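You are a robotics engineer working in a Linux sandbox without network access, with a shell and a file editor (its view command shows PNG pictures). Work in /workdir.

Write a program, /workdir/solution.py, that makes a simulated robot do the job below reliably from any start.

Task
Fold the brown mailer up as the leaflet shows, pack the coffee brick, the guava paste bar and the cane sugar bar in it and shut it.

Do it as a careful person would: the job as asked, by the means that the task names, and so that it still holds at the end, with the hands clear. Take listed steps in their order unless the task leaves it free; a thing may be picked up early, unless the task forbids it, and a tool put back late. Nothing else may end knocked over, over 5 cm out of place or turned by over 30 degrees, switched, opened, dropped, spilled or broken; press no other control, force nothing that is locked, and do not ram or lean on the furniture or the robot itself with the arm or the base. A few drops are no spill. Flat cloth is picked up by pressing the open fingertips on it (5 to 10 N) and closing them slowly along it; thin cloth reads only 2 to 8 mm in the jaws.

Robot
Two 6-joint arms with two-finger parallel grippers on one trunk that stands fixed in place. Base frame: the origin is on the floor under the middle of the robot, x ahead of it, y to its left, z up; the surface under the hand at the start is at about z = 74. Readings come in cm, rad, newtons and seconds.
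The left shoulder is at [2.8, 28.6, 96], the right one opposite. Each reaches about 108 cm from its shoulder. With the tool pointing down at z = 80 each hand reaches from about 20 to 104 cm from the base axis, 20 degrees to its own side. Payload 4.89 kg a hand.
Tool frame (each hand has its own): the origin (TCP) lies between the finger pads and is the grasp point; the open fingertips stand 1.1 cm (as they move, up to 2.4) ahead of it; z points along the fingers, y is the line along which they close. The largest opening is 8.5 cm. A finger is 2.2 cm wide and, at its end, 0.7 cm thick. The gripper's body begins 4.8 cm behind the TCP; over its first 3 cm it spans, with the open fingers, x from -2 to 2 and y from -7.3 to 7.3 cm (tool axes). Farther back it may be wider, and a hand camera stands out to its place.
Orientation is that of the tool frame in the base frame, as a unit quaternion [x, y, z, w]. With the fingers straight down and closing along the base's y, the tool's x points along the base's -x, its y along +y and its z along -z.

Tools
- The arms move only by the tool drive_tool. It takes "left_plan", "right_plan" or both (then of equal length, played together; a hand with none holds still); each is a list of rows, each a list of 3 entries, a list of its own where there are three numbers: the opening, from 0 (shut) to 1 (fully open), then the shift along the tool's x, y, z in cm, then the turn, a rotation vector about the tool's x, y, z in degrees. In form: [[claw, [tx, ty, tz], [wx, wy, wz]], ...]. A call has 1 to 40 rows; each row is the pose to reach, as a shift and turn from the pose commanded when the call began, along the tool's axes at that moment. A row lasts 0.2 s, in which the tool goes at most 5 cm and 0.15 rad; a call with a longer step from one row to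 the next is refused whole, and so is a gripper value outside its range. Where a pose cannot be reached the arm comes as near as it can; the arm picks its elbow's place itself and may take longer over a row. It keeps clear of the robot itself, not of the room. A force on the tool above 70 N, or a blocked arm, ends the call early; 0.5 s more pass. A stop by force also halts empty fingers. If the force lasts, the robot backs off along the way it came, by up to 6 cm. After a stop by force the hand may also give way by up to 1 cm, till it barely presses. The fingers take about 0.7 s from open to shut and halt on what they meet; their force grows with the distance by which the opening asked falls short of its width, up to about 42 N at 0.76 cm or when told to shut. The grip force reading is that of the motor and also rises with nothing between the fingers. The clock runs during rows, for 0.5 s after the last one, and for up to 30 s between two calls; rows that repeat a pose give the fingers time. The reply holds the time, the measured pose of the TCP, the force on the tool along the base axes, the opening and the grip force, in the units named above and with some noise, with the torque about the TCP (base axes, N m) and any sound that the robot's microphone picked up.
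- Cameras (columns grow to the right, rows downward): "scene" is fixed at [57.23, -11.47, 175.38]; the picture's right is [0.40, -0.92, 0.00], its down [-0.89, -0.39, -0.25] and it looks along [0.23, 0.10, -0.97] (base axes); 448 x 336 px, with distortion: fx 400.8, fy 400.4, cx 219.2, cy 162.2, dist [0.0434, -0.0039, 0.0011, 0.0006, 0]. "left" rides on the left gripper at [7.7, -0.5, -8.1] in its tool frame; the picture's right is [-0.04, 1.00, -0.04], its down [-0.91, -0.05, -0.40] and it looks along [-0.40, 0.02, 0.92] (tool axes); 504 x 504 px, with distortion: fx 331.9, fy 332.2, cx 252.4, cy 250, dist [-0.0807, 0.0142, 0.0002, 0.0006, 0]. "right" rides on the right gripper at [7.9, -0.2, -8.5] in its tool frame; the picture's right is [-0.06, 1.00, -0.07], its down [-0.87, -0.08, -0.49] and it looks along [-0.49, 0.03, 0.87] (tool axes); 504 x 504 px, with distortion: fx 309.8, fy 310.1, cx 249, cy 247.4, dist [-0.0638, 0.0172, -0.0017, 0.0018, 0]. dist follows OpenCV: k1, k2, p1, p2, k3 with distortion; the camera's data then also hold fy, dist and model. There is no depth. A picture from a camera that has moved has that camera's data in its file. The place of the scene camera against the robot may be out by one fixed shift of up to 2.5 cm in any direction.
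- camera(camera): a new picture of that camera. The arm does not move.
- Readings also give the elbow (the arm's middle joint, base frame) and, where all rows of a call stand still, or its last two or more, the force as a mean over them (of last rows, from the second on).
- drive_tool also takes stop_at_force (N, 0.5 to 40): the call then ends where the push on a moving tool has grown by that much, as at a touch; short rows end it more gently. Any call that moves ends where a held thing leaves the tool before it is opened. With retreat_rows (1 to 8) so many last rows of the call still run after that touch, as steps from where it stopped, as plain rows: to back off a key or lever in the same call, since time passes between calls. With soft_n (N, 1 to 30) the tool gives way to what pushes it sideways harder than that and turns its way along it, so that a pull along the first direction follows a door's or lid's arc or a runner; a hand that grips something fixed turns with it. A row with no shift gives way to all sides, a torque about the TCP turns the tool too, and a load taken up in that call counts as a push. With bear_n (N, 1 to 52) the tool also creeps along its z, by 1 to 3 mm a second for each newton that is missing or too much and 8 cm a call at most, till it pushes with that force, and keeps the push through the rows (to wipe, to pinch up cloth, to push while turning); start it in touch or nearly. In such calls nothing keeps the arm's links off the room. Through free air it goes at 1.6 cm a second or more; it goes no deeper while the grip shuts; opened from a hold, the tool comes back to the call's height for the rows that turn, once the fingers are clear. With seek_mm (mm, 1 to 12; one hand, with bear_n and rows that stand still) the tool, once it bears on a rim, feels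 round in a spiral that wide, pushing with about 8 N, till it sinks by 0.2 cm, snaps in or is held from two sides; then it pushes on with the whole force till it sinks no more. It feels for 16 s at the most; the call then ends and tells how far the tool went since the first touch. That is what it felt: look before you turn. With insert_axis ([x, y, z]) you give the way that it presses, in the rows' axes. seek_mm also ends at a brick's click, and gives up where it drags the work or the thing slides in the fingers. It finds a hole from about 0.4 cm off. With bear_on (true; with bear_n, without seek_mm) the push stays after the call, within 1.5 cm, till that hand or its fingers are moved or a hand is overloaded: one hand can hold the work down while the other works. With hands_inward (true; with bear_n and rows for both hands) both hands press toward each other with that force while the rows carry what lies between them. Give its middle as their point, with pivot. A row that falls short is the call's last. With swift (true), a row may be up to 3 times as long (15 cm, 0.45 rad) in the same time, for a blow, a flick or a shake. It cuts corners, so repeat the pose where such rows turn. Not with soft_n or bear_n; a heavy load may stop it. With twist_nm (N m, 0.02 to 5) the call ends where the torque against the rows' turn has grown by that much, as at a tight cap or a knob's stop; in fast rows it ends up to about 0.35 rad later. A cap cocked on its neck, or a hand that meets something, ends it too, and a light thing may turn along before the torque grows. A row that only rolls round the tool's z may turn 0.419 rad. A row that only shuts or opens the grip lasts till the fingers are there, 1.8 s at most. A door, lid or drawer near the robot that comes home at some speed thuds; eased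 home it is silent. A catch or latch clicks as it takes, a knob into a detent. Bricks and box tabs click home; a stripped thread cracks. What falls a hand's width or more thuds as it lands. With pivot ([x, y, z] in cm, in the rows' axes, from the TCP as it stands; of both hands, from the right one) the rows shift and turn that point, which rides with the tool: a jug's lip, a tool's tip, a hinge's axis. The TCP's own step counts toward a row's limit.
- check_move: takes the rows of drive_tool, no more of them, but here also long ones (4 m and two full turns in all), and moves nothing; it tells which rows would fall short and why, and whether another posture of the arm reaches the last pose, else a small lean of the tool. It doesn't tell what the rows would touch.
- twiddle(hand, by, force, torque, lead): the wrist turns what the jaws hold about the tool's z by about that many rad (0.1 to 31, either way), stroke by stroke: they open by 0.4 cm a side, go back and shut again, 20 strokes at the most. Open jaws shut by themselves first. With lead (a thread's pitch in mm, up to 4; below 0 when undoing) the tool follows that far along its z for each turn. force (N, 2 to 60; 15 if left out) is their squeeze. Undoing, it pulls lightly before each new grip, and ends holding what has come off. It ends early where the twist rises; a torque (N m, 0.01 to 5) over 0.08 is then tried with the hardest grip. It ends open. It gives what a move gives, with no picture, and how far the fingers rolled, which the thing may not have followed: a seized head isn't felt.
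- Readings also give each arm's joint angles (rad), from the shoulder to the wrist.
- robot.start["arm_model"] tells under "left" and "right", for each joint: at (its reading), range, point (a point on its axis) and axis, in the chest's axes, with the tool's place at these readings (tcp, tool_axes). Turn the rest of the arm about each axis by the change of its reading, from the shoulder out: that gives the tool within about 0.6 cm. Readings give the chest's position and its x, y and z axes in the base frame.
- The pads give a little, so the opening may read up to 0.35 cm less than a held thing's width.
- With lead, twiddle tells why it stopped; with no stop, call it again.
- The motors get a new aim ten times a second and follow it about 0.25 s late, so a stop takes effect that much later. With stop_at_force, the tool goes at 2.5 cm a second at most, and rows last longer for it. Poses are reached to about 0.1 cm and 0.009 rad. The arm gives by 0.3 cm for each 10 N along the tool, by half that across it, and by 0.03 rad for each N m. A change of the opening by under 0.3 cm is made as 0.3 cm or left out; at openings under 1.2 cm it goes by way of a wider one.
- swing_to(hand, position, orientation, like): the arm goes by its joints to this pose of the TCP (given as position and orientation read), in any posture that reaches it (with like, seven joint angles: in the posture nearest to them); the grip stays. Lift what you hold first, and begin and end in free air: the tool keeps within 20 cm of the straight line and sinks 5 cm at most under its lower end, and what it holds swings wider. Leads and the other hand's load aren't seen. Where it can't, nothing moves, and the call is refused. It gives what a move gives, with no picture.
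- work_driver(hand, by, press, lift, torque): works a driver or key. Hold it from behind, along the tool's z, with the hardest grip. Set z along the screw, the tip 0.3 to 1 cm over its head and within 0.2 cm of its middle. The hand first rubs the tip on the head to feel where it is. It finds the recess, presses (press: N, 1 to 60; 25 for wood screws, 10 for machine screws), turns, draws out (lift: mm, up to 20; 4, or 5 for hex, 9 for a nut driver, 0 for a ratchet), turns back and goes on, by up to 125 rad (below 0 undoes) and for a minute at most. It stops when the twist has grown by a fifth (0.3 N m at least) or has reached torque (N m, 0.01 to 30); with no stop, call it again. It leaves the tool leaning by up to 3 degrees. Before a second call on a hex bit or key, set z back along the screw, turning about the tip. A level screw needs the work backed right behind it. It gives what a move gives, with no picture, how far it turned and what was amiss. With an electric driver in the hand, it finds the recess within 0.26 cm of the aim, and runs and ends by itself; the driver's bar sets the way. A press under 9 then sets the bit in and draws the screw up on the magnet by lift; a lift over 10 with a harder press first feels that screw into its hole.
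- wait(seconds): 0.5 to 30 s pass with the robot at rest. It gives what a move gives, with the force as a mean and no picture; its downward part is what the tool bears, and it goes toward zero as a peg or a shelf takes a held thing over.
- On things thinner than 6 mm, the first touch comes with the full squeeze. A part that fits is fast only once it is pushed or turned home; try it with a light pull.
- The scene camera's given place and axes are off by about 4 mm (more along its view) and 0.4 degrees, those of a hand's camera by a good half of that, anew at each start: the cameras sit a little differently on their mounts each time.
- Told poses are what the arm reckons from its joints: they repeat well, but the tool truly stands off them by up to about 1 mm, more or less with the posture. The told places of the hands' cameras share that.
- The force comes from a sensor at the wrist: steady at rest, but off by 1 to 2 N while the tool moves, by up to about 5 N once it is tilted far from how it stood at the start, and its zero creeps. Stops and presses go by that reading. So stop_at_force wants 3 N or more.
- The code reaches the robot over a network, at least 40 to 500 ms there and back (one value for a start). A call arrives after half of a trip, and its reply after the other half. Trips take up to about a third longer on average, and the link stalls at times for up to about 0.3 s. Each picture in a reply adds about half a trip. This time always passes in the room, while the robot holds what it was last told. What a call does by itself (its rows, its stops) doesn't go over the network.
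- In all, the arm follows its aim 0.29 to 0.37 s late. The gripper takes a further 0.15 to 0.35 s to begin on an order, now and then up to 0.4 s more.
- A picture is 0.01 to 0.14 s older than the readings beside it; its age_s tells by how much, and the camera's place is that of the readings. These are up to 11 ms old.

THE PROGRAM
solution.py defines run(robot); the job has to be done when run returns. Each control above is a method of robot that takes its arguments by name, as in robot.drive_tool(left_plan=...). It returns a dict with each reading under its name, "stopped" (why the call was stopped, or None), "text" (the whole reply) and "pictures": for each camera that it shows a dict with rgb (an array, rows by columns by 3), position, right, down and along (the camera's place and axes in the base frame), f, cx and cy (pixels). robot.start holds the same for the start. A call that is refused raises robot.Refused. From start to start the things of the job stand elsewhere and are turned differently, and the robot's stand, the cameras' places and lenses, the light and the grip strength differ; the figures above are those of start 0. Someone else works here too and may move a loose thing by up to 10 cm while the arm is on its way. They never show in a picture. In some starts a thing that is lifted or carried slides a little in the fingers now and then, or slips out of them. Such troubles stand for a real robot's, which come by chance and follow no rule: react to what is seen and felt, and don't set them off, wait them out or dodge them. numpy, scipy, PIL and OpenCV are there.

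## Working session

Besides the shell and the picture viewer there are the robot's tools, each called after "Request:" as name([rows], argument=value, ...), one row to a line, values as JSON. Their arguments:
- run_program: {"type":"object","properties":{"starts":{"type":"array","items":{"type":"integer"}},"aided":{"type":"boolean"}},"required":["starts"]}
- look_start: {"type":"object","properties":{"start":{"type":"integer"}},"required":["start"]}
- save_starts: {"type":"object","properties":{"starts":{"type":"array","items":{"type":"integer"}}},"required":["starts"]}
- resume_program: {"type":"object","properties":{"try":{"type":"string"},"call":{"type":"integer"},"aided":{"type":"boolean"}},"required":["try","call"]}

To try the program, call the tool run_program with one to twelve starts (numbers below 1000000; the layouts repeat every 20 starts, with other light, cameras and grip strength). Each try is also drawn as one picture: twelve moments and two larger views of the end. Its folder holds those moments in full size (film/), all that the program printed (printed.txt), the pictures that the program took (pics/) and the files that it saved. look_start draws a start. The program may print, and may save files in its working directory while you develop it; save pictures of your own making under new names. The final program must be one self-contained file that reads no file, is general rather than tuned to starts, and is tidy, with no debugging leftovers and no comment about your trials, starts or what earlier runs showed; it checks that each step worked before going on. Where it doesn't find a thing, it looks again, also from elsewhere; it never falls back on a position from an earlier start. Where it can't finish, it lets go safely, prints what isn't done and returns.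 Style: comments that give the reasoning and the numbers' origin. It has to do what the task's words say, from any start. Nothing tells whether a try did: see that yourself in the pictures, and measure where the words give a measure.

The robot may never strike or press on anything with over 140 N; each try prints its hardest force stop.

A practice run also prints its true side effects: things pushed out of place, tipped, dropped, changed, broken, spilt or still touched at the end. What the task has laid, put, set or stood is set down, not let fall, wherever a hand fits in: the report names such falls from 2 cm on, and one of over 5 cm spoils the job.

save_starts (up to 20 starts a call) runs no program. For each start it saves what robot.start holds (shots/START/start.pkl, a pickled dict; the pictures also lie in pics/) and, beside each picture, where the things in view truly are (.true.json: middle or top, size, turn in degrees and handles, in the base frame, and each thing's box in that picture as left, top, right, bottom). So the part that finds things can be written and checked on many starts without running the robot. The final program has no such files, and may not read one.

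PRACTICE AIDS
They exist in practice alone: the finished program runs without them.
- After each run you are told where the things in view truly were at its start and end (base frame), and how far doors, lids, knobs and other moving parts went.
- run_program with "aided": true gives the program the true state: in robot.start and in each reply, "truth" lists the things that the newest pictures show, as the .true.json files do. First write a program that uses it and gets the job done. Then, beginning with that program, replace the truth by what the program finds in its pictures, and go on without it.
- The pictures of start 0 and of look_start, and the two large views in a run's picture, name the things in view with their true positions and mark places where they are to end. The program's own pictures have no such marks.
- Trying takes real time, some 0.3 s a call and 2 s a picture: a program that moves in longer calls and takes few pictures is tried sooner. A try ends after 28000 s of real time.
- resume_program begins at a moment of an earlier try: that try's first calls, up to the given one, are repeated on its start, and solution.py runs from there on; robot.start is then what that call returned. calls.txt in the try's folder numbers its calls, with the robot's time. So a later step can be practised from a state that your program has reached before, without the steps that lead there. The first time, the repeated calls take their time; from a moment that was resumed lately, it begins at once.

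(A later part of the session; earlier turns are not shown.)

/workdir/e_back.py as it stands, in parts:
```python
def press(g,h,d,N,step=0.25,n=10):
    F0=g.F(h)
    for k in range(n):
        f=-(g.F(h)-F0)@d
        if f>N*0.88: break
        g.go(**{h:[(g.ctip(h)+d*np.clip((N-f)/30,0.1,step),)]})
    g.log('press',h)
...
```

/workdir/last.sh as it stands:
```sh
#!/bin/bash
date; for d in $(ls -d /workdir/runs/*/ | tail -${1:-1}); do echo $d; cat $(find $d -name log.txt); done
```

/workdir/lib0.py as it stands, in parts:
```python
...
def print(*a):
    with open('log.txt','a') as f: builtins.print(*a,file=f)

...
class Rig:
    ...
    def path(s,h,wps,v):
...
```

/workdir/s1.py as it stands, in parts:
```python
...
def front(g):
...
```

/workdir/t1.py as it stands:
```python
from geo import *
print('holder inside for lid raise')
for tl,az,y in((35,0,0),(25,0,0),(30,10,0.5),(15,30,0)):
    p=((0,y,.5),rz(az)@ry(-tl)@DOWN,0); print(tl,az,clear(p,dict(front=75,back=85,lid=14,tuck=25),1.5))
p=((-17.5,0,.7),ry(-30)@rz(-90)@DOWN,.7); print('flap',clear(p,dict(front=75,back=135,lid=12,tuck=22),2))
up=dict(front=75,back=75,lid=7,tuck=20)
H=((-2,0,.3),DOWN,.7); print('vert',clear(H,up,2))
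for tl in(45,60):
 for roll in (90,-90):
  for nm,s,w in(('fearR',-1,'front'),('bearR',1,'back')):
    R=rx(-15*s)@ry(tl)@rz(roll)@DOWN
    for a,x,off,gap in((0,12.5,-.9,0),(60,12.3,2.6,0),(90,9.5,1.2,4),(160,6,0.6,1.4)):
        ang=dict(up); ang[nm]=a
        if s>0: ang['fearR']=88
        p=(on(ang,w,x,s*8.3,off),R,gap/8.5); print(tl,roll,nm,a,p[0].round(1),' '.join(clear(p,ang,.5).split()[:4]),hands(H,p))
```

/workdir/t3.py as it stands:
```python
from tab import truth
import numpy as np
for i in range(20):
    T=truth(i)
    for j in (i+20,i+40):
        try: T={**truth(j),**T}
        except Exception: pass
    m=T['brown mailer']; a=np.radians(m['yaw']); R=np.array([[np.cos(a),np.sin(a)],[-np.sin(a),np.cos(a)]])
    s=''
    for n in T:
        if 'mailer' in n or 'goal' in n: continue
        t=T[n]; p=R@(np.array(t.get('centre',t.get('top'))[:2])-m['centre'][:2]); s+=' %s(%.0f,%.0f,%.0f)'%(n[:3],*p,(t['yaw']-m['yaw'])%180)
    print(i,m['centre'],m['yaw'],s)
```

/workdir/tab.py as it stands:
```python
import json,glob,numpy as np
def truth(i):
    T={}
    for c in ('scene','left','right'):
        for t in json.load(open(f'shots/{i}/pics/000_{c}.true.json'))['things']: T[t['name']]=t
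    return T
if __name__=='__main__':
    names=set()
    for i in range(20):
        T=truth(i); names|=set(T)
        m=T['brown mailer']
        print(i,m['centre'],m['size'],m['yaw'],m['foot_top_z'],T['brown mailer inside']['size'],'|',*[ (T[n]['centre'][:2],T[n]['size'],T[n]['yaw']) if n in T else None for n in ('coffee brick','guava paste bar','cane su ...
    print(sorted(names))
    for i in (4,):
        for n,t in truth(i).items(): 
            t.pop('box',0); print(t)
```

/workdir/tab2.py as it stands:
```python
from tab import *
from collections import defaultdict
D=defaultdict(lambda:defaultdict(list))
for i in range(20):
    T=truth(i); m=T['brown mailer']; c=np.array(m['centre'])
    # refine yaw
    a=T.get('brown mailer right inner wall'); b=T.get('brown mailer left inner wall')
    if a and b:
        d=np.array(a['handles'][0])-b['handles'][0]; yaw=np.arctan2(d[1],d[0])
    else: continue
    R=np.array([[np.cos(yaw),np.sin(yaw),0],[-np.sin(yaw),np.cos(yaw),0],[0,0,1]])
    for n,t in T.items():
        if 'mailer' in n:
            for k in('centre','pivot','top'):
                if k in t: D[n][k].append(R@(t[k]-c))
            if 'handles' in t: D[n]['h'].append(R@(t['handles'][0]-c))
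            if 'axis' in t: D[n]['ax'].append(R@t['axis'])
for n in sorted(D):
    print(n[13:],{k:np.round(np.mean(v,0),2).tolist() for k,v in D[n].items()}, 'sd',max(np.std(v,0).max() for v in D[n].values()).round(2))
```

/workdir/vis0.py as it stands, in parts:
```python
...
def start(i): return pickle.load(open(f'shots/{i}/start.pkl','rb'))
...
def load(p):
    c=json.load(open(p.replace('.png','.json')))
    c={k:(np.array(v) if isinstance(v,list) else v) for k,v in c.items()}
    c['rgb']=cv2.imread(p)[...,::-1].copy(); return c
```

```bash
cd /workdir && ./last.sh | grep -v "^    "
```

```text
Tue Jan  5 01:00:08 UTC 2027
/workdir/runs/038_start14/
3 grab 0.31 l -2.72 -5.12 4.36 F 1.0 0.2 0.6 front=89.9 back=89.4 outerR=89.6 topR=94.7 innerR=84.7 outerL=89.6 topL=94.7 innerL=84.6 fearL=89.5 wingL=-6.3 M[0.  0.  0.1] y-95 t0
4 down l -2.72 -5.12 4.36 F 2.8 -0.4 8.6 
6 gap 0.31 r 4.99 5.12 19.08 F -0.6 0.5 0.8 lid=1.1
7 tuck r 5.01 2.73 16.92 F 0.3 -0.6 2.1 l -2.73 -5.03 4.37 F 3.1 1.2 8.4 lid=1.9 tuck=82.7 M[-0.   0.1  0.1] y-95 t0
9 rel r 22.07 -3.15 20.06 F 0.1 0.3 0.8 l -2.75 -5.04 4.36 F 2.3 1.1 8.0 lid=1 M[-0.   0.1  0.1] y-94 t0
11 w90 r 8.30 0.99 11.75 F 3.7 1.1 0.8 front=91 back=91.2 lid=4.6 wingR=92.1 M[-0.   0.1  0.2] y-95 t1
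13 w175 r 3.90 4.04 11.90 F 1.0 -0.6 1.6 front=89.9 lid=-3.8 tuck=40.1 wingR=169.4 M[-0.1  0.1  0.1] y-95 t0
14 rel r 20.07 -0.29 13.65 F 0.1 0.2 0.8 l -2.80 -5.06 4.34 F -0.5 0.1 9.3 back=89.1 lid=-1.4
16 let go wingR=95.5
18 grab 0.31 r 2.83 -5.36 4.52 F 0.7 0.5 1.6 M[-0.1 -0.2  0.1] y-95 t0
19 down r 2.83 -5.35 4.52 F 1.6 -1.6 9.9 
21 w90 l -8.37 1.21 11.64 F -2.5 1.6 3.9 front=91 lid=4.9 wingL=92.7 M[0.  0.  0.2] y-94 t1
23 w175 l -3.87 4.22 11.69 F -1.5 -1.8 4.2 front=90.3 lid=-4.3 wingL=172 M[0.  0.  0.1] y-95 t0
24 rel l -20.04 -0.25 13.57 F 0.5 -0.3 4.2 r 2.89 -5.12 4.51 F 1.6 -0.6 9.6 lid=-1.4
26 let go wingL=97.4
28 bear r 9.68 -1.11 6.45 F 1.1 -1.9 15.1 
30 t118 l -2.01 4.01 14.66 F 0.7 -2.1 9.1 r 9.68 -1.11 6.45 F 1.0 -2.5 21.0 back=90.3 lid=7.1 tuck=115.4 M[0.  0.  0.1] y-94 t0
31 l20 l -2.01 1.04 13.31 F -0.1 -4.3 10.5 r 9.68 -1.12 6.45 F 1.0 -2.4 20.9 back=88.8 lid=29
32 l40 l -2.02 -0.61 11.44 F 0.3 -4.5 6.5 r 9.68 -1.10 6.44 F 0.7 -1.8 22.9 back=88 lid=47 M[-0.   0.1  0.1] y-95 t0
33 l52 l -2.02 -1.31 10.17 F -1.0 -3.8 5.1 r 9.68 -1.09 6.44 F 0.7 -1.8 22.9 lid=56.8
34 l66 l -2.00 -1.90 8.65 F -0.2 -2.7 6.9 r 9.68 -1.09 6.44 F 0.6 -1.7 22.9 lid=64.3 tuck=107.4
r 5.218851584817447
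35 l86 l -1.99 -6.54 6.42 F 0.9 2.0 3.4 r 9.68 -1.09 6.43 F 0.8 -2.1 23.1 front=89.3 lid=85.7 tuck=93.7 M[0.  0.  0.1] y-94 t0
36 home l -1.98 -6.57 6.23 F 1.2 1.3 4.3 lid=87 tuck=92.6
37 home l -1.96 -6.57 5.94 F 0.1 0.2 3.7 lid=89.6 tuck=90.1
38 home l -2.01 -6.55 5.68 F 1.2 1.8 5.1 lid=91.5 tuck=88.1
39 home l -2.01 -6.53 5.63 F 0.9 0.5 8.3 
40 home l -2.01 -6.47 5.58 F 0.9 0.5 11.4 M[-0.1 -0.   0.1] y-94 t0
41 home l -1.99 -6.37 5.52 F -0.4 1.6 15.2 
42 off l -1.96 -6.57 7.84 F -0.0 1.3 0.5 
resume stopped in row 5 (right hand): t
46 end back=91.1
```

View /workdir/runs/038_start14/film.png

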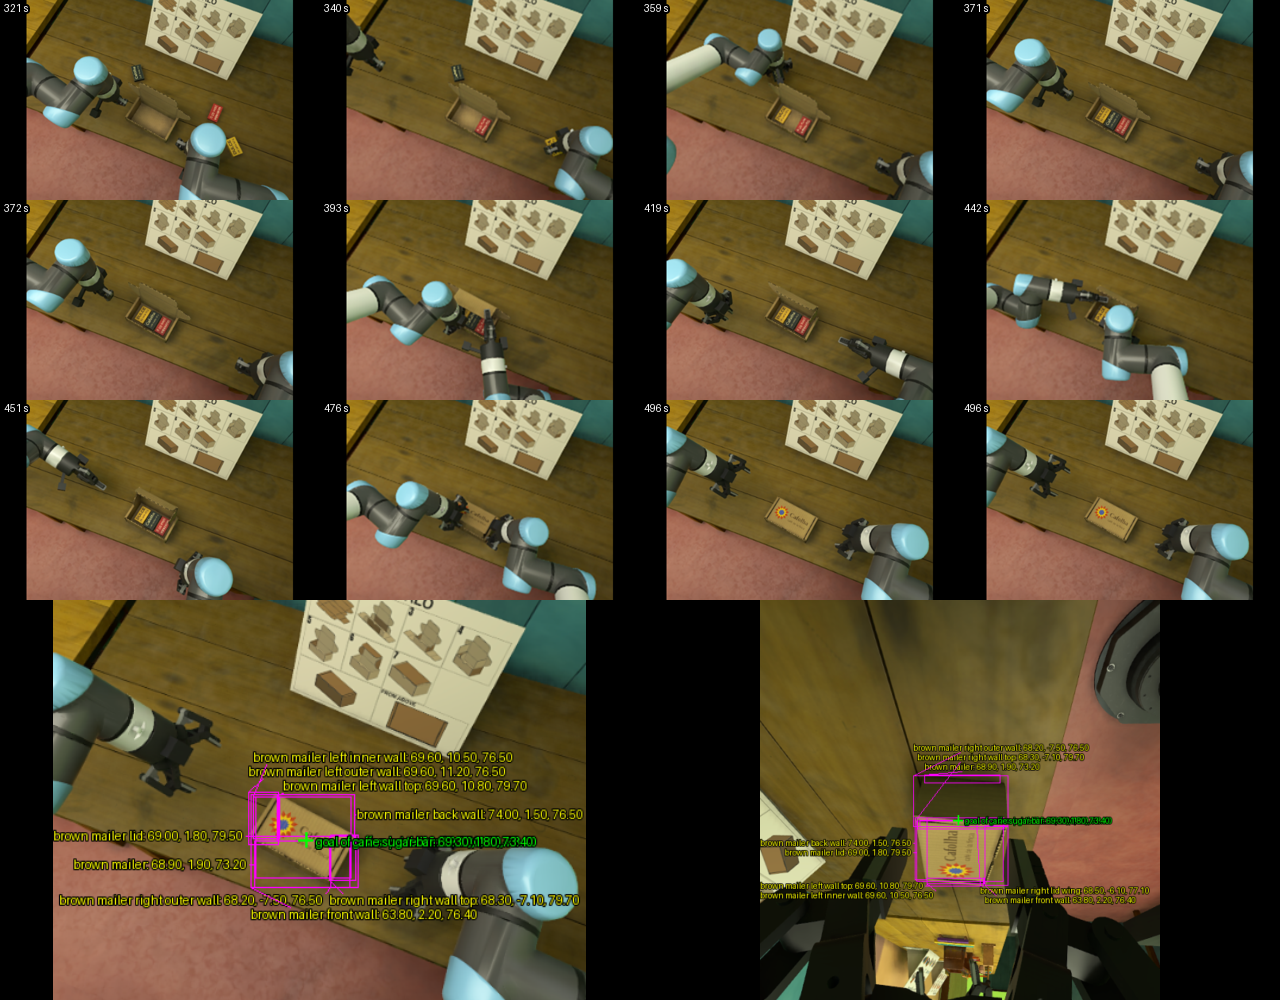

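```bash
cd /workdir && cp s2.py s2_038.py
```

```text
(no output)
```

```bash
cd /workdir && python t3.py && python vis0.py
```

```text
0 [72.2, 4.4, 74.2] 93.0  cof(-31,-23,60) gua(23,9,70) can(-33,-9,55)
1 [70.7, -12.6, 74.1] 66.0  cof(-27,5,11) gua(31,-0,8) can(-31,-9,88)
2 [59.9, -13.2, 74.8] -90.0  cof(-26,-7,166) gua(34,14,129) can(36,-8,156)
3 [76.0, 3.3, 73.2] -107.0  cof(-26,-17,25) gua(39,11,27) can(29,16,78)
4 [54.1, -19.0, 73.9] -92.0  cof(-43,-5,164) gua(20,9,29) can(31,-3,140)
5 [63.3, 1.0, 74.8] -110.0  cof(20,10,177) gua(18,32,156) can(-23,-15,136)
6 [61.7, -0.2, 73.5] -78.0  cof(-24,8,62) gua(24,-8,56) can(24,7,171)
7 [69.3, -12.7, 74.4] 112.0  cof(-40,-6,4) gua(28,-12,114) can(-32,24,40)
8 [57.6, -8.5, 75.1] -108.0  cof(-31,9,173) gua(18,26,130) can(31,-1,35)
9 [81.4, 0.7, 74.4] 93.0  cof(25,10,88) gua(-24,25,136) can(-32,11,70)
10 [67.2, -2.5, 73.9] -106.0  cof(-28,5,82) gua(38,5,158) can(14,23,39)
11 [61.2, 0.7, 73.6] -112.0  cof(29,-5,3) gua(23,26,40) can(-19,-9,77)
12 [63.9, -5.4, 73.9] -62.0  cof(24,-13,41) gua(26,13,34) can(-44,12,138)
13 [69.3, -15.3, 75.0] -135.0  cof(-30,-33,140) gua(25,19,72) can(24,8,146)
14 [68.0, 2.1, 73.2] -95.0  cof(-18,16,136) gua(22,18,94) can(34,8,141)
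15 [67.2, 14.1, 73.5] -109.0  cof(11,30,71) gua(-25,-20,168) can(31,23,102)
16 [70.1, 9.6, 73.5] -73.0  cof(-27,17,56) gua(26,-7,69) can(29,7,56)
17 [58.0, -13.9, 74.6] -82.0  cof(23,16,7) gua(-29,5,133) can(31,12,91)
18 [63.3, 7.0, 74.8] -72.0  cof(32,6,73) gua(-22,14,152) can(26,16,171)
19 [75.8, 18.9, 74.9] -96.0  cof(22,15,57) gua(-14,-15,103) can(25,25,73)
```

View /workdir/v/a.png

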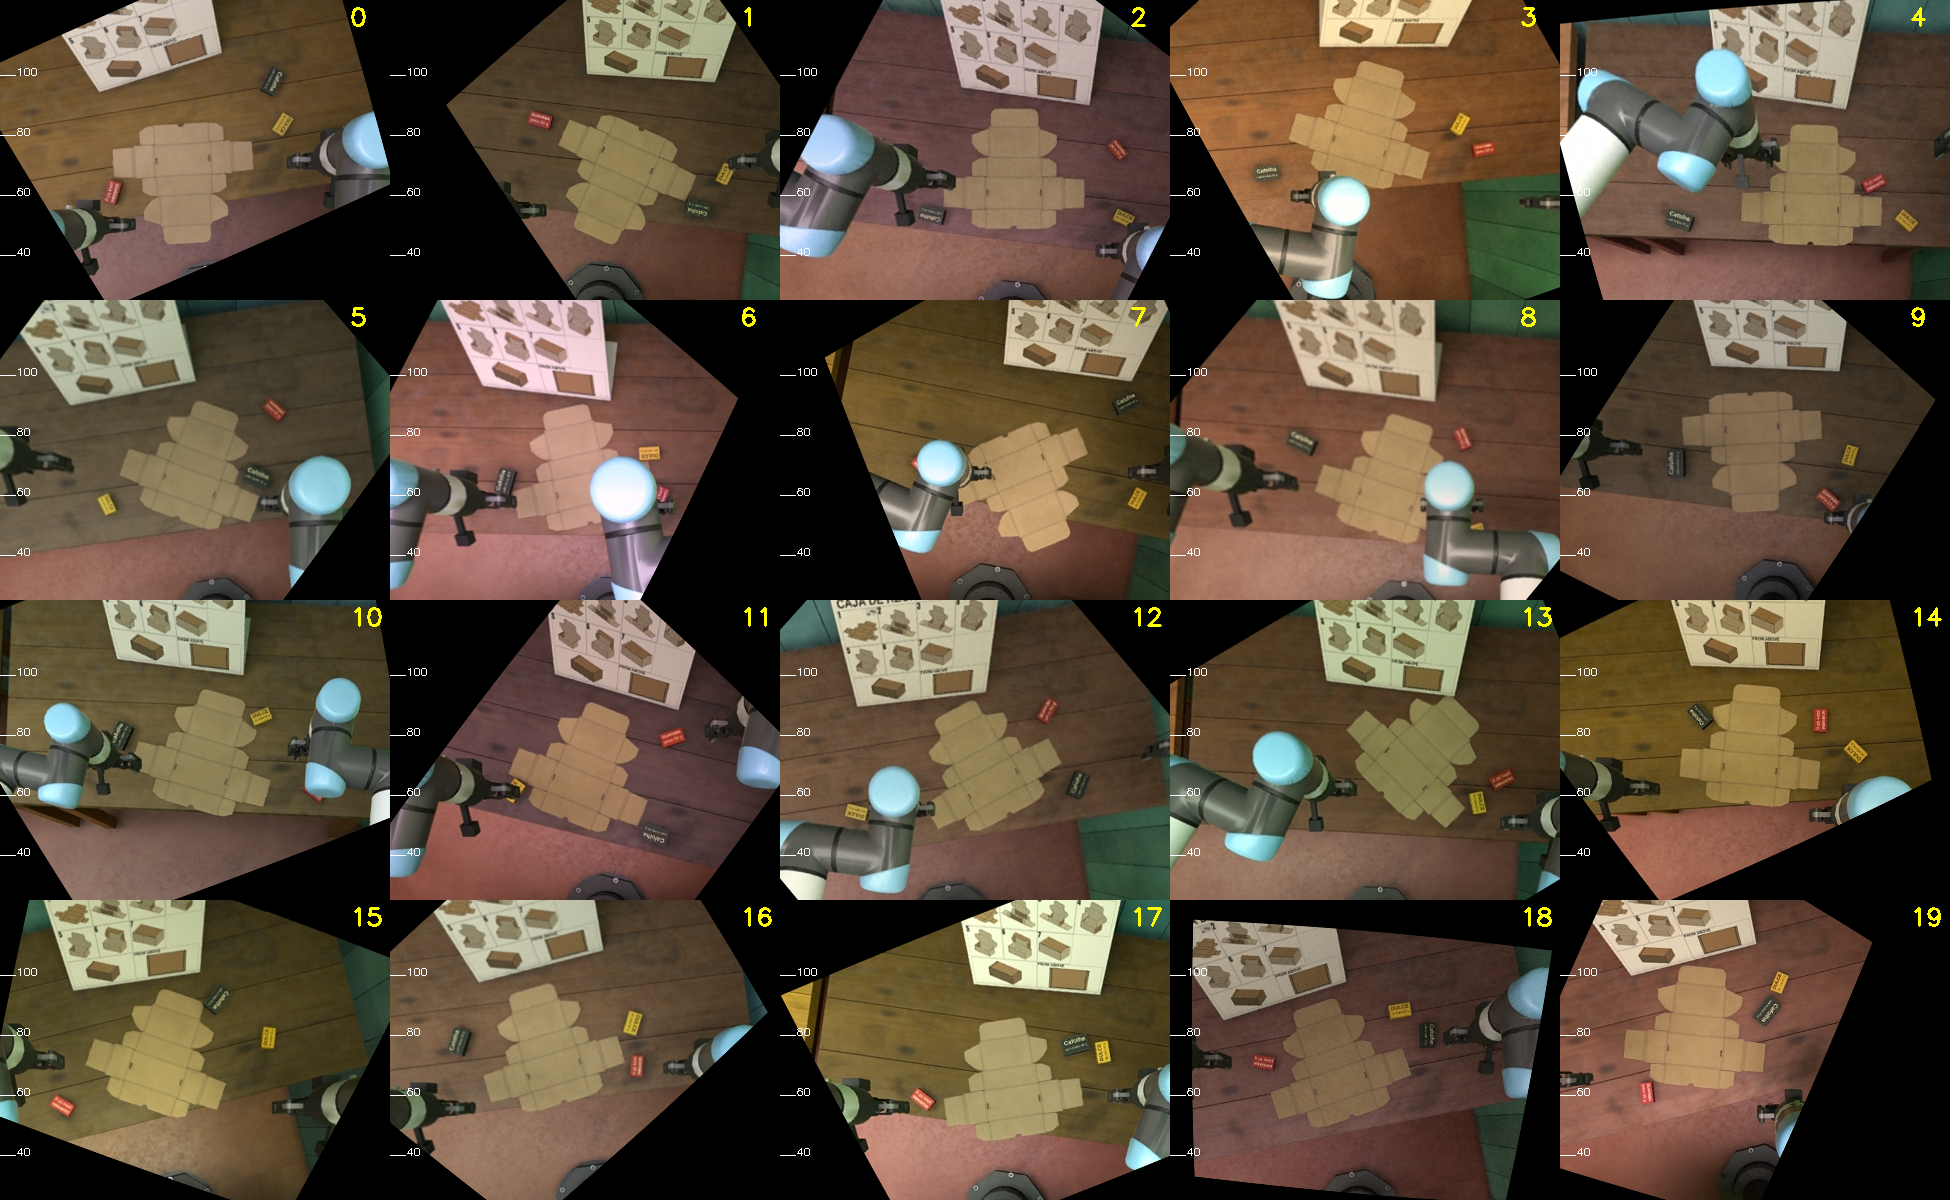

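```bash
cd /workdir && ls runs/033_start14/pics runs/038_start14/pics | grep png | tr '\n' ' '; python - <<'E'
import cv2,glob,numpy as np
f=sorted(glob.glob('runs/033_start14/pics/*scene.png'))[1:]+sorted(glob.glob('runs/038_start14/pics/*scene.png'))[-4:]
ims=[cv2.resize(cv2.imread(x)[110:260,120:320],None,fx=2,fy=2,interpolation=cv2.INTER_CUBIC) for x in f]
ims=ims[:4]+ims[-4:]
a=np.vstack([np.hstack(ims[:4]),np.hstack(ims[4:8])])
h=[cv2.resize(cv2.imread(x),(400,400)) for x in sorted(glob.glob('runs/033_start14/pics/*t.png'))[-4:]]
cv2.imwrite('v/a.png',np.vstack([a,np.hstack(h)]))
E
nproc; free -g
```

```text
000_left.png 000_right.png 000_scene.png 001_scene.png 003_right.png 004_left.png 036_scene.png 053_scene.png 056_scene.png 069_scene.png 088_scene.png 108_left.png 109_scene.png 210_scene.png 211_scene.png 220_scene.png 227_scene.png 238_scene.png 259_scene.png 2
               total        used        free      shared  buff/cache   available
Mem:               3           0           3           0           0           3
Swap:              0           0           0
```

View /workdir/v/a.png

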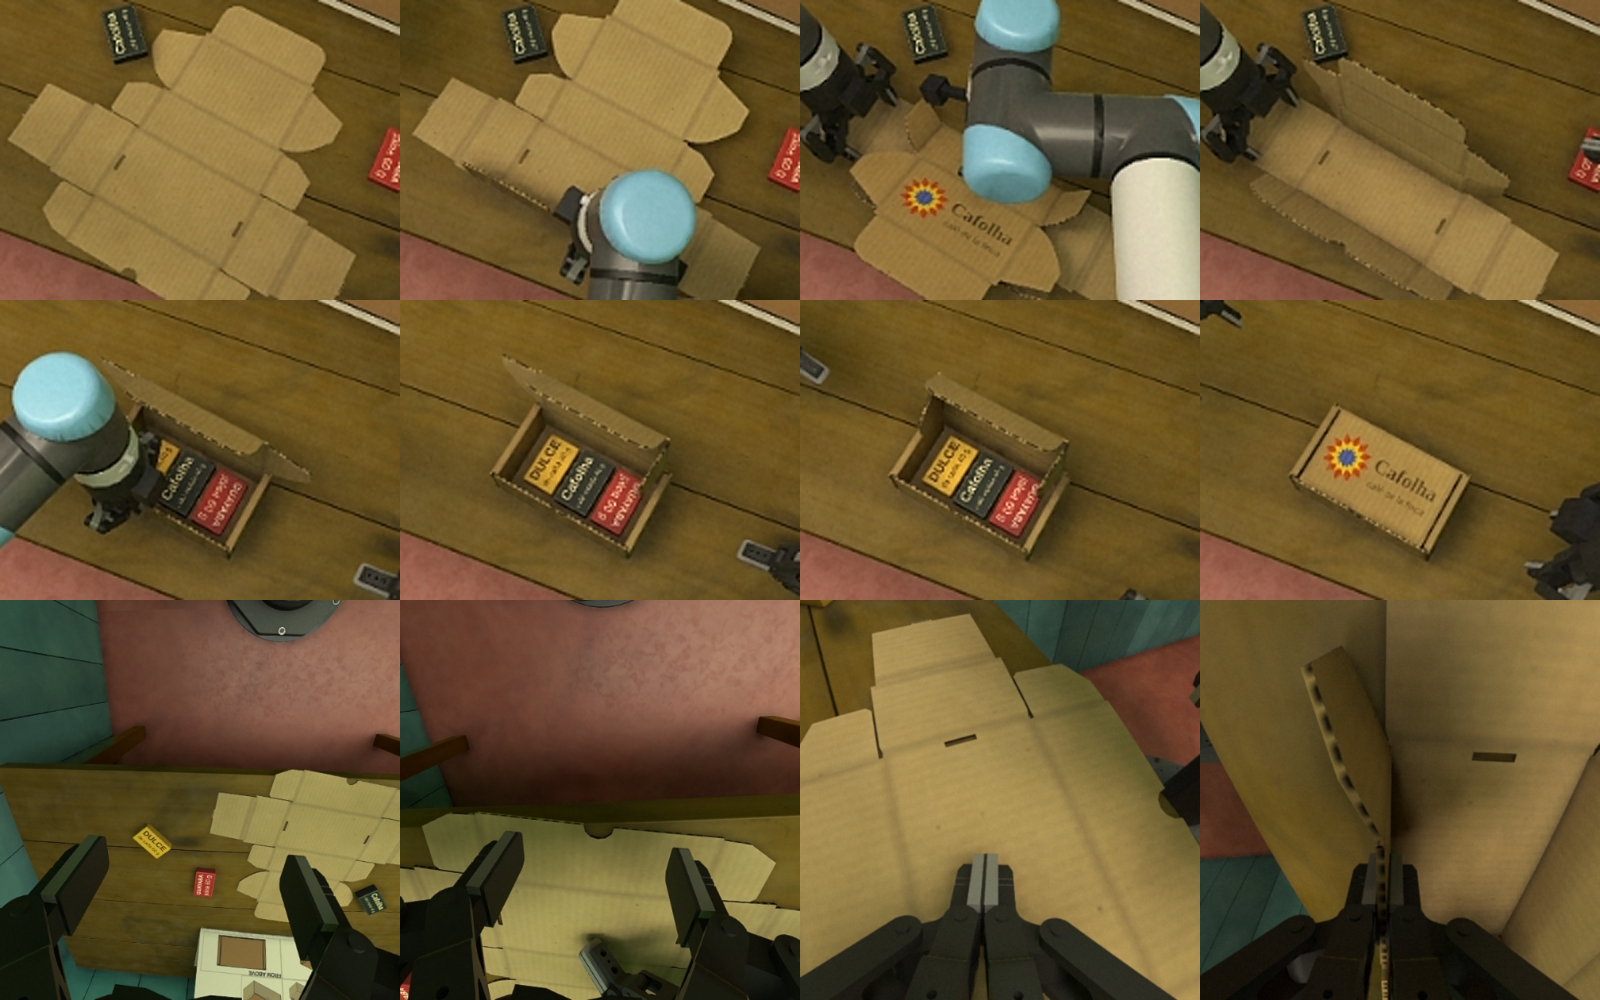

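```bash
cd /workdir && grep -v "^    " runs/033_start14/log.txt 2>/dev/null | cut -c1-170 | head -48 || find runs/033_start14 -name log.txt; cat $(find runs/034_start14 -name log.txt) | grep -E "ridge|click|squeeze|p1[78]" | cut -c1-150; python - <<'E'
from tab import truth
import glob,numpy as np
S={}
for d in glob.glob('shots/*'):
    T=truth(int(d.split('/')[1]))
    for n in ('coffee brick','guava paste bar','cane sugar bar'):
        if n in T: S.setdefault(n,[]).append(T[n]['size']+[T[n]['tilt']])
for n,v in S.items(): print(n,np.min(v,0),np.mean(v,0).round(2),np.max(v,0))
import pickle
s=pickle.load(open('shots/3/start.pkl','rb')); print([k for k in s]); print([k for k in s['pictures']['left']])
E
```

```text
6 bear l 0.02 0.97 0.97 F 0.8 -8.5 29.4 M[0.  0.  0.1] y-95 t0
16 corner r -0.07 -12.54 -0.06 F 1.0 -12.0 5.1 M[-0.   0.2  0.1] y-95 t0
17 lift r -0.02 -4.24 4.77 F 0.6 -2.6 4.2 front=105.3 M[0.1 0.5 0.1] y-95 t0
18 rel r 0.00 -11.03 8.97 F 0.3 0.6 0.2 l -0.08 1.38 0.97 F -0.6 -0.9 36.2 front=51.8
20 bear l 0.04 8.01 0.96 F 0.5 -14.0 36.7 M[0.1 2.6 0.1] y-96 t0
22 grab 1.43 r 3.44 -5.07 3.78 F 1.2 -4.8 20.9 front=60.3 M[0.1 2.7 0.1] y-96 t0
23 base30 r 3.46 -3.63 7.74 F -3.0 8.3 -5.3 l 0.01 8.10 0.99 F -0.1 -12.8 39.5 front=50.8 back=19.5 outerR=2.8 outerL=2.8 M[0.  3.  1.8] y-96 t20
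24 base70 r 3.53 1.11 12.49 F 2.1 -3.8 0.6 l 0.01 8.18 0.99 F 2.7 -8.2 37.8 front=39.6 back=48.9 M[0.1 4.6 4. ] y-96 t49
27 down r 3.50 -4.81 3.31 F -0.1 3.5 13.0 front=88.6 back=17.2 outerR=0.3 outerL=0.3 M[0.1 0.4 0.1] y-95 t0
30 bear l -16.19 -0.02 0.32 F -3.4 -3.8 24.0 topL=-1.5 innerL=1.4 M[0.  0.  0.1] y-95 t0
31 let go l -16.18 0.04 0.32 F -3.1 -4.2 25.1 front=51.8
32 under r 5.93 22.25 3.77 F 10.7 7.5 2.9 back=20.1 lid=1.1 wingR=-0.8 M[-0.   0.1  0.1] y-95 t0
33 back50 r 5.18 18.21 12.59 F 0.1 1.4 0.0 l -16.18 0.01 0.27 F -3.8 -4.8 24.9 back=41.4 lid=6 outerL=2.5 topL=2.1 innerL=2 bearL=0.8 M[-0.1  0.1  1.7] y-95 t7
34 back125 r 5.36 -4.50 15.08 F -0.3 1.7 1.1 l -16.10 -0.02 0.25 F -2.2 -5.5 24.4 front=51.1 lid=7.3 wingR=0.1 outerL=0 topL=-0.5 innerL=0.6 bearL=-0.4 wingL=-5.1 M[ 0.  
35 slid r 0.01 2.26 4.38 F 0.1 0.4 3.6 back=127.5 lid=1.2
36 over dz 0.95 r -0.08 1.49 2.92 F 0.6 3.8 25.7 back=143.2 bearR=-11.3 bearL=-11.3 M[ 0.  -0.2  0.1] y-96 t0
37 over dz 0.57 r -0.09 1.54 2.54 F 2.7 2.6 32.0 back=147 bearR=-21.2 bearL=-21.2
38 over dz 0.30 r -0.10 1.53 2.27 F 2.7 2.2 36.7 back=149.7 bearR=-28.2 bearL=-28.2
39 over dz 0.14 r -0.12 1.54 2.11 F 2.1 2.7 38.4 back=151.5 bearR=-35.2 bearL=-35.2
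41 peak back=154.5 bearR=-46.5 bearL=-46.5
42 rel r 19.25 11.16 16.98 F 0.7 -0.2 1.8 l -16.07 -0.04 0.24 F -2.6 -5.3 24.9 back=87.4 bearR=-22.8 bearL=-22.8 M[ 0.1 -0.3  0.1] y-96 t0
45 f131 r 0.02 -2.51 4.51 F -0.0 -3.7 1.4 l -16.17 0.00 0.23 F -0.4 -3.7 25.0 front=128.3 M[-0.   0.4  0.1] y-95 t0
46 over dz 1.02 r -0.14 -1.08 3.10 F 1.4 -4.5 25.3 front=145 fearR=-14.1 fearL=-14.1
47 over dz 0.48 r -0.13 -0.91 2.55 F 2.5 -1.2 30.1 front=150.7 fearR=-30.4 fearL=-30.4
48 over dz -0.04 r -0.13 -0.81 2.03 F 0.9 1.2 26.8 front=155.4 fearR=-48.9 fearL=-48.9
resume stopped in row 3 (right hand): t
50 rel r -0.04 -7.74 4.48 F 1.1 1.1 1.3 l -16.16 0.01 0.24 F 0.3 -3.4 24.5 front=87 fearR=-23.6 fearL=-23.6
resume stopped in row 3 (left hand): th
53 walls M[-0.1  0.4  0.1] y-95 t0
55 grab 0.28 l -3.58 -5.16 2.98 F 1.0 -0.3 0.3 front=90 back=86 M[0.  0.  0.1] y-95 t0
56 down l -3.57 -5.13 2.96 F 0.9 -2.0 8.9 
58 bear90 r 9.51 1.54 2.11 F 1.8 0.8 0.3 back=89.8 bearR=89
59 bear165 r 5.55 3.03 1.36 F 2.0 -0.8 0.8 back=81.9 bearR=162.5
60 rel r 15.54 2.52 4.39 F 0.5 0.6 0.5 l -3.57 -5.15 2.95 F -1.2 -1.4 9.2 back=80.4 bearR=83.7
62 fear90 r 9.55 -1.49 2.00 F 2.3 -0.6 1.1 fearR=88.3 M[-0.   0.1  0.1] y-95 t0
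63 fear165 r 5.56 -2.96 1.24 F 1.2 1.0 1.3 fearR=167.2
64 rel r 15.51 -2.58 4.29 F -0.1 -0.1 1.1 l -3.56 -5.12 2.95 F -0.5 0.1 8.2 fearR=86.2
67 setlid r 20.04 3.09 24.52 F 0.7 0.8 0.5 back=86.4 M[0.  0.  0.1] y-95 t0
68 tilted l -3.97 -5.21 5.14 F 0.9 -0.3 1.0 front=82.8 back=85 outerL=3.9 topL=1 M[ 0.  -0.1  2.1] y-95 t10
69 under r 20.52 -1.06 2.07 F 1.3 0.3 0.3 l -3.99 -5.22 5.15 F 1.0 0.1 0.6 outerR=1.9
70 lowered r 20.55 -1.07 2.07 F 1.3 0.3 -0.6 l -3.49 -5.19 2.95 F 1.1 -0.8 8.6 front=90.2 outerR=13.4 topR=6.9 innerR=6.1 outerL=0.8 M[ 0.1 -0.1  0.1] y-95 t0
71 outer50 r 17.23 -1.03 8.57 F 1.0 0.2 0.5 l -3.58 -5.12 2.95 F 1.9 -0.1 8.2 outerR=47.2 innerR=6.7 M[0.  0.  0.1] y-95 t0
72 outer90 r 9.76 -1.03 11.59 F 1.3 -0.3 0.5 l -3.58 -5.12 2.95 F 1.3 -0.9 8.1 back=84 outerR=87.9 innerR=6.1 fearR=89.3 bearR=89.1
73 p62 r 5.08 -1.05 9.52 F 0.8 1.0 3.4 outerR=90.4 topR=47.6 innerR=11.9 fearR=90 bearR=90
74 open r 7.73 -1.05 8.38 F -0.1 -0.4 2.8 topR=51 innerR=10.6
75 p90 gap 5.80 grip 0.3 r 6.91 -1.07 6.06 F 0.9 0.4 2.3 topR=77.1
76 p120 gap 4.87 grip 0.0 r 7.15 -1.06 3.96 F 0.6 0.1 3.6 outerR=89.7 topR=93.4 innerR=26.8
77 p140 gap 3.72 grip 0.6 r 7.68 -1.07 2.75 F -1.0 -0.7 2.6 back=84.7 topR=95.1 innerR=48.4
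5 ridge r 8.35 -0.99 7.11 F -0.1 -0.0 1.7 front=89.8 back=85.3 lid=1.2 outerR=89.7 topR=79.2 innerR=100 fearR=89.5 bearR=89.4 outerL=0.8 fearL=-23.6 M
  >> 6 ['heard: click']
6 ridge r 8.33 -0.94 6.93 F 0.2 0.9 4.1 back=86.6 topR=80.6 innerR=98.7
7 ridge r 8.31 -0.96 6.81 F 0.3 -0.4 6.6 back=88.4
8 ridge r 8.28 -0.95 6.70 F 0.6 -0.8 9.8 topR=86 innerR=93.3
9 ridge r 8.25 -0.96 6.59 F 0.4 -1.2 11.7 topR=93.1 innerR=86.2
10 ridge r 8.26 -0.96 6.50 F 0.6 -3.5 16.2 topR=94.5 innerR=84.8
11 ridge r 8.24 -0.95 6.48 F 1.9 -3.2 19.6 
12 ridge r 8.24 -0.93 6.44 F 1.5 -5.6 25.6 
42 p172 gap 1.96 grip 8.0 l -8.72 -1.11 2.06 F 4.2 -0.4 0.5 topL=82.2 innerL=85.5 M[-0.2  0.1  0.1] y-95 t0
43 p180 gap 1.04 grip 4.0 l -9.15 -1.11 2.11 F 3.1 -1.4 0.9 outerL=89.9 topL=69.4 innerL=109.2
44 squeeze gap 0.92 l -9.17 -1.08 2.13 F 1.0 0.1 -0.3 topL=70.7
  >> 49 ['heard: click']
49 ridge l -8.43 -0.99 6.86 F -0.5 -0.1 3.1 topL=81.2 innerL=98.1
50 ridge l -8.44 -1.02 6.75 F -0.0 -0.9 5.9 
51 ridge l -8.44 -1.01 6.64 F -0.3 -1.5 8.6 topL=87.7 innerL=91.7
52 ridge l -8.38 -1.02 6.51 F 1.1 -1.1 11.9 topL=94.5 innerL=84.9
53 ridge l -8.38 -1.02 6.48 F 0.3 -2.2 16.0 
54 ridge l -8.39 -1.02 6.46 F 0.4 -3.1 20.3 
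55 ridge l -8.40 -1.01 6.42 F 0.2 -4.2 24.5 
56 ridge l -8.40 -1.01 6.39 F -0.7 -5.6 30.5 
coffee brick [7.5 4.7 1.9 0. ] [8.15 5.09 2.03 0.  ] [8.7 5.4 2.2 0. ]
guava paste bar [6.5 3.7 1.6 0. ] [7.18 4.11 1.69 0.  ] [7.6 4.3 1.8 0. ]
cane sugar bar [6.1 3.8 1.6 0. ] [6.53 4.   1.74 0.  ] [7.  4.3 1.8 0. ]
['stopped', 'text', 't', 'left_position', 'left_orientation', 'left_ft_force', 'left_wrist_torque', 'left_finger_gap', 'left_grasp_force', 'left_joint angles', 'left_elbow', 'right_position', 'right_orientation', 'right_ft_force', 'right_wrist_torque', 'right_finger_gap', 'right_grasp_force', 'right_joint angles', 'right_elbow', 'chest position', 'chest axes', 'pictures', 'arm_model']
['position', 'right', 'down', 'along', 'f', 'cx', 'cy', 'fy', 'dist', 'model', 'age_s', 'rgb']
```

```bash
mkdir -p /workdir/src /workdir/old && cd /workdir && mv e_back.py e_front.py s2_033.py t1.py tab2.py old/ && cat > src/a_model.py <<'E'
"""Fold a die-cut mailer with two arms, pack three gifts in it and shut it.

Lengths are in cm, angles in degrees, forces in N.

The mailer's frame has its origin on the table under the middle of the base, x along
the base's long side, y toward the lid and z up. The blank is symmetric in x, so every
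path is written for a hand on the +x side and mirrored for the other one.

Two traits of the card shape all the moves. A fresh crease is stiff up to about 25
degrees and soft once broken, and it then keeps only about 0.55 of the largest angle
it has seen. So a panel that is to stand square by itself is bent to some 160 degrees.
And the blank weighs next to nothing, so one hand holds it whenever the other pushes.
"""
import cv2
import numpy as np
from scipy.spatial.transform import Rotation

# ---------------------------------------------------------------------------- geometry

UP = np.array([0.0, 0.0, 1.0])


def vec(*values):
    return np.array(values, float)


def sind(angle):
    return np.sin(np.radians(angle))


def cosd(angle):
    return np.cos(np.radians(angle))


def tand(angle):
    return np.tan(np.radians(angle))


def rot(degrees):
    """Matrix of a rotation vector."""
    return cv2.Rodrigues(np.radians(np.asarray(degrees, float)))[0]


def rx(angle):
    return rot((angle, 0, 0))


def ry(angle):
    return rot((0, angle, 0))


def rz(angle):
    return rot((0, 0, angle))


def wrap(angle, period=360):
    return (angle + period / 2) % period - period / 2


def sweep(first, last, step):
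    """Evenly spaced values from first to last, at most step apart."""
    return np.linspace(first, last, int(np.ceil(abs(last - first) / step)) + 1)


# -------------------------------------------------------------------------- the mailer

# The die's measures on the flat blank, as the hand cameras show them.
CARD = 0.3          # thickness; the creases turn about the middle of it
WALL_Y = 5.15       # creases of the front and back walls
SIDE_X = 9.33       # creases of the outer side walls
FRONT_END = -11.68  # free edge of the front wall
LID_Y = 11.72       # crease between back wall and lid
TUCK_Y = 21.63      # crease between lid and tuck flap
INNER_X = 16.51     # crease between a side wall's narrow top and its inner wall
FLAP_END = 22.85    # free edge of an inner wall


def die():
    """Panels, parents first: name -> (parent, point on crease, crease axis, outline).

    Side panels end in '+' or '-'. Outlines run anticlockwise, and a positive fold
    lifts a panel toward the inside of the box.
    """
    def whole(half):
        return half + [(-x, y) for x, y in half[::-1]]

    panels = {
        'base': (None, (0, 0), (1, 0), whole([(SIDE_X, -WALL_Y), (SIDE_X, WALL_Y)])),
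        'front': ('base', (0, -WALL_Y), (-1, 0), whole([(9, FRONT_END), (9, -WALL_Y)])),
        'back': ('base', (0, WALL_Y), (1, 0), whole([(9, WALL_Y), (9, LID_Y)])),
        'lid': ('back', (0, LID_Y), (1, 0), whole([(8.22, LID_Y), (8.22, TUCK_Y)])),
        'tuck': ('lid', (0, TUCK_Y), (1, 0), whole(
            [(7.75, TUCK_Y), (7.75, 25.4), (7.5, 26.4), (6.75, 27.17), (5.7, 27.45)])),
    }
    ear = [(9, 5.45), (13.4, 5.5), (13.75, 5.9), (13.75, 9.85), (11.25, 11.25), (9, 11.45)]
    sides = {
        'outer': ('base', [(SIDE_X, -5.28), (15.84, -5.28), (15.84, 5.28), (SIDE_X, 5.28)]),
        'top': ('outer', [(15.84, -4.87), (INNER_X, -4.87), (INNER_X, 4.87), (15.84, 4.87)]),
        'inner': ('top', [(INNER_X, -4.87), (FLAP_END, -4.55), (FLAP_END, 4.55), (INNER_X, 4.87)]),
        'front ear': ('front', [(x, -y) for x, y in ear[::-1]]),
        'back ear': ('back', ear),
        'wing': ('lid', [(8.22, 11.9), (9.6, 12.2), (10.9, 12.9), (12.2, 14), (13.8, 16.1),
                         (13.8, 19), (8.22, 20.9)]),
    }
    for sign, tag in ((1, '+'), (-1, '-')):
        for name, (parent, outline) in sides.items():
            panels[name + tag] = (parent + tag if parent in sides else parent,
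                                  (sign * outline[0][0], 0), (0, -sign),
                                  [(sign * x, y) for x, y in outline][::sign])
    return panels


PANELS = die()


def frames(folds):
    """For each panel, the turn and shift that take it from flat to the given folds."""
    placed = {None: (np.eye(3), np.zeros(3))}
    for name, (parent, point, axis, _) in PANELS.items():
        turn, shift = placed[parent]
        angle = folds.get(name, 0)
        if angle:
            fold, pivot = rot(vec(*axis, 0) * angle), vec(*point, CARD / 2)
            turn, shift = turn @ fold, turn @ (pivot - fold @ pivot) + shift
        placed[name] = (turn, shift)
    return placed


def spot(folds, panel, x, y, depth=0.0):
    """Where the blank's point x, y gets to; depth counts from mid-card to the inside."""
    turn, shift = frames(folds)[panel]
    return turn @ vec(x, y, CARD / 2 + depth) + shift


class Mailer:
    """What is known of the mailer: its frame in the base frame and its folds."""

    def __init__(self, origin, yaw, folds=()):
        self.origin = np.array(origin, float)
        self.yaw = yaw
        self.folds = dict.fromkeys(PANELS, 0.0)
        self.folds.update(folds)

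    def to_base(self, points):
        return np.asarray(points) @ rz(self.yaw).T + self.origin

    def from_base(self, points):
        return (np.asarray(points) - self.origin) @ rz(self.yaw)

    def faces_robot(self):
        """True with the front wall toward the robot and the lid away from it."""
        return sind(self.yaw) < 0


E
cat > src/b_arms.py <<'E'
# ---------------------------------------------------------------------------- the arms

OPEN = 8.5
# Fingers down and closing along x, the hand's camera on the front side.
DOWN = np.array([[0.0, -1, 0], [-1, 0, 0], [0, 0, -1]])


class Hindered(Exception):
    """A step did not do what it should; the text says what was seen or felt."""


def tool(lean=0.0, twist=0.0, pitch=0.0):
    """Orientation with the wrist leaning out to the hand's side and pitched to the front.

    A twist of 90 puts the camera on the outer side, one of -90 on the inner side.
    """
    return rx(pitch) @ ry(lean) @ rz(twist) @ DOWN


def ahead(gap):
    """How far the fingertips stand ahead of the TCP: they swing on 5.75 cm links,
    which gives the stated 1.1 cm when open and 2.4 cm when shut."""
    return np.sqrt(5.75 ** 2 - (gap / 2 - 0.55) ** 2) - 3.3


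def contact(folds, panel, x, y, turn, gap=0.0, off=0.0):
    """Waypoint that sets the fingertip on the outside of a panel at the blank's x, y.

    The shut tips are a block of 2.2 x 1.4 cm whose corners are rounded by 0.4 cm.
    """
    out = -frames(folds)[panel][0][:, 2]
    stand = off + 0.4 + 0.7 * abs(out @ turn[:, 0]) + 0.3 * abs(out @ turn[:, 1])
    return spot(folds, panel, x, y, -CARD / 2) + out * stand + 0.4 * turn[:, 2], turn, gap


class Hand:
    """One hand, steered in the mailer's frame, mirrored so that its own side is +x.

    A waypoint is (middle of the fingertips, orientation, gap). Entries that are left
    out or None stay as they are.
    """

    def __init__(self, arms, name):
        self.arms, self.name, self.other = arms, name, None
        self.gap = min(self.width(), OPEN)
        self.tcp, self.axes = self.measured()
        self.leave = None   # while the hand holds the mailer: how to let go of it

    @property
    def side(self):
        return 1 if (self.name == 'right') == self.arms.mailer.faces_robot() else -1

    def own(self, panel):
        return panel + ('+' if self.side > 0 else '-')

    def frame(self):
        return rz(self.arms.mailer.yaw) * (self.side, 1, 1)

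    def measured(self):
        reading = self.arms.reading
        return (np.array(reading[self.name + '_position']),
                Rotation.from_quat(reading[self.name + '_orientation']).as_matrix())

    def width(self):
        return self.arms.reading[self.name + '_finger_gap']

    def force(self):
        return np.array(self.arms.reading[self.name + '_ft_force']) @ self.frame()

    def from_base(self, tip, axes):
        frame = self.frame()
        return (tip - self.arms.mailer.origin) @ frame, frame.T @ axes * (1, self.side, 1)

    def aim(self):
        """Commanded place of the fingertips and orientation."""
        return self.from_base(self.tcp + self.axes[:, 2] * ahead(self.gap), self.axes)

    def tip(self):
        """Measured place of the fingertips."""
        tcp, axes = self.measured()
        return self.from_base(tcp + axes[:, 2] * ahead(self.gap), axes)[0]

    def poses(self, waypoints, speed):
        """Cut a path into one base-frame pose for each row of 0.2 s."""
        (tip, turn), gap, frame, poses = self.aim(), self.gap, self.frame(), []
        for waypoint in waypoints:
            goal = [now if new is None else new
                    for now, new in zip((tip, turn, gap), (*waypoint, None, None))]
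            shift = np.asarray(goal[0], float) - tip
            swing = Rotation.from_matrix(turn.T @ goal[1]).as_rotvec(degrees=True)
            # A row may turn by 8.6 degrees; some room is left for a restart off the path.
            count = max(1, int(np.ceil(max(np.linalg.norm(shift) / (0.2 * speed),
                                           np.linalg.norm(swing) / 7.4) - 1e-6)))
            for part in np.arange(1, count + 1) / count:
                axes = frame @ turn @ rot(swing * part) * (1, self.side, 1)
                opening = gap + (goal[2] - gap) * part
                point = self.arms.mailer.origin + frame @ (tip + shift * part)
                poses.append((point - axes[:, 2] * ahead(opening), axes, opening))
            tip, turn, gap = tip + shift, goal[1], goal[2]
        return poses

    def row(self, pose):
        tcp, axes, gap = pose
        swing = Rotation.from_matrix(self.axes.T @ axes).as_rotvec(degrees=True)
        return [float(np.clip(gap / OPEN, 0, 1)), ((tcp - self.tcp) @ self.axes).tolist(),
                swing.tolist()]

    def distance(self, pose):
        """How far a pose is from the commanded one, two degrees counting as 1 cm."""
        _, shift, swing = self.row(pose)
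        return np.linalg.norm(shift) + np.linalg.norm(swing) / 2

    def go(self, waypoints, speed=15, **options):
        return self.arms.go({self: waypoints}, speed, **options)

    def shift(self, by, speed=15, **options):
        return self.go([(self.aim()[0] + by,)], speed, **options)

    def set_gap(self, gap):
        """Open or shut with the tips in place, and give the fingers time to get there."""
        self.go([(None, None, part) for part in sweep(self.gap, gap, 1.0)[1:]] or [()], dwell=3)

    def bear(self, force):
        """Press straight down from about 1 cm above, and keep pressing after the call."""
        axis = (-UP @ self.axes).tolist()
        self.go([()], dwell=6, bear_n=force, insert_axis=axis, bear_on=True)

    def lift_off(self):
        """End a press. The bent arm has to relax and rise before it may move sideways."""
        self.go([(self.aim()[0] + UP * rise,) for rise in (0.2, 0.5, 1, 2)])


class Arms:
    """Plays the paths of one or both hands and keeps the newest reading."""

    def __init__(self, robot, mailer):
        self.robot, self.mailer, self.reading = robot, mailer, robot.start
        self.clicks = 0
        self.left, self.right = self.hands = Hand(self, 'left'), Hand(self, 'right')
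        self.left.other, self.right.other = self.right, self.left

    def wait(self, seconds):
        self.reading = self.robot.wait(seconds=seconds)

    def go(self, paths, speed=15, dwell=0, **options):
        """Move along the waypoints in paths[hand]. True if a touch ended the move."""
        plans = {hand: hand.poses(path, speed) for hand, path in paths.items()}
        count = max(map(len, plans.values())) + dwell
        for plan in plans.values():
            plan += plan[-1:] * (count - len(plan))
        done = 0
        while done < count:
            end = min(count, done + 40)
            rows = {hand.name + '_plan': [hand.row(pose) for pose in plan[done:end]]
                    for hand, plan in plans.items()}
            try:
                self.reading = self.robot.drive_tool(**rows, **options)
            except self.robot.Refused as refusal:
                raise Hindered(f'a move was refused ({refusal})') from None
            stopped, text = self.reading['stopped'], self.reading['text']
            self.clicks += text.count('click')
            for hand, plan in plans.items():
                hand.tcp, hand.axes, hand.gap = plan[end - 1]
            # After a stop, a press or a row that fell short, the aim is where the hand is.
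            short = 'out of reach' in text
            for hand in self.hands:
                if stopped or hand in plans and (short or 'bear_n' in options):
                    hand.tcp, hand.axes = hand.measured()
            if short:
                raise Hindered('a pose was out of reach')
            if stopped and 'left the tool' in stopped:
                # This is also reported when a push ends, so carry on from the nearest
                # row. Steps that carry something check the finger gap themselves.
                done = min(range(done, end), key=lambda row: sum(
                    hand.distance(plan[row]) for hand, plan in plans.items()))
            elif stopped:
                if 'stop_at_force' not in options or 'limit' in stopped or 'blocked' in stopped:
                    raise Hindered(stopped)
                return True
            else:
                done = end
        return False


E
grep -rhoE "(STOP|resume|OFF) .*" runs/*/log.txt runs/*/*/log.txt 2>/dev/null | cut -c1-260 | sort | uniq | awk 'length>45' | head -20; grep -rh "left the tool" runs | cut -c1-300 | head -3;  grep -rh "grown\|touch" runs --include=*.txt | cut -c1-300 | head -3
```

```text
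OFF right 12.62 ['right hand out of reach, approached as far as the arm can: row 14 (row 14: joint 3 at its end (1 is at the shoulder); short by 1.5 cm and 0.0 rad)']
OFF right 16.19 ['right hand out of reach, approached as far as the arm can: row 2 (row 2: joint 3 at its end (1 is at the shoulder); short by 1.5 cm and 0.0 rad)']
OFF right 36.43 ['right hand out of reach, approached as far as the arm can: row 2 (row 2: joint 3 at its end (1 is at the shoulder); short by 0.9 cm and 0.0 rad)']
OFF right 43.61 ['right hand out of reach, approached as far as the arm can: row 2 (row 2: joint 3 at its end (1 is at the shoulder); short by 1.1 cm and 0.0 rad)']
OFF right 6.62 ['right hand out of reach, approached as far as the arm can: row 14 (row 14: the arm would meet the other arm; short by 1.4 cm and 0.017 rad)']
STOP stopped in row 1 (left hand): the force on the tool passed its limit at 72 N (the readings are from after the stop); the commanded pose is now the measured one
STOP stopped in row 10 (right hand): the force on the tool passed its limit at 114 N (the readings are from after the stop); the commanded pose is now the measured one
STOP stopped in row 2 (right hand): the force on the tool passed its limit at 70 N (the readings are from after the stop); the commanded pose is now the measured one
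STOP stopped in row 21 (right hand): the arm was blocked (forearm on something outside); the commanded pose is now the measured one
STOP stopped in row 3 (left hand): the held thing left the tool; the commanded pose is now the measured one
STOP stopped in row 6 (right hand): the held thing left the tool; the commanded pose is now the measured one
            if st and 'left the tool' in st:
            if st and 'left the tool' in st:
            if st and 'left the tool' in st:
2 touch r [  5.   -13.96  -0.51] F[-0.4  0.7  1.5] M[0.  0.  0.1] y-95 t0
12 touch l [-5.97  1.5   0.46] F[ 2.  -0.3  4.5] M[0.  0.  0.1] y-95 t0
```

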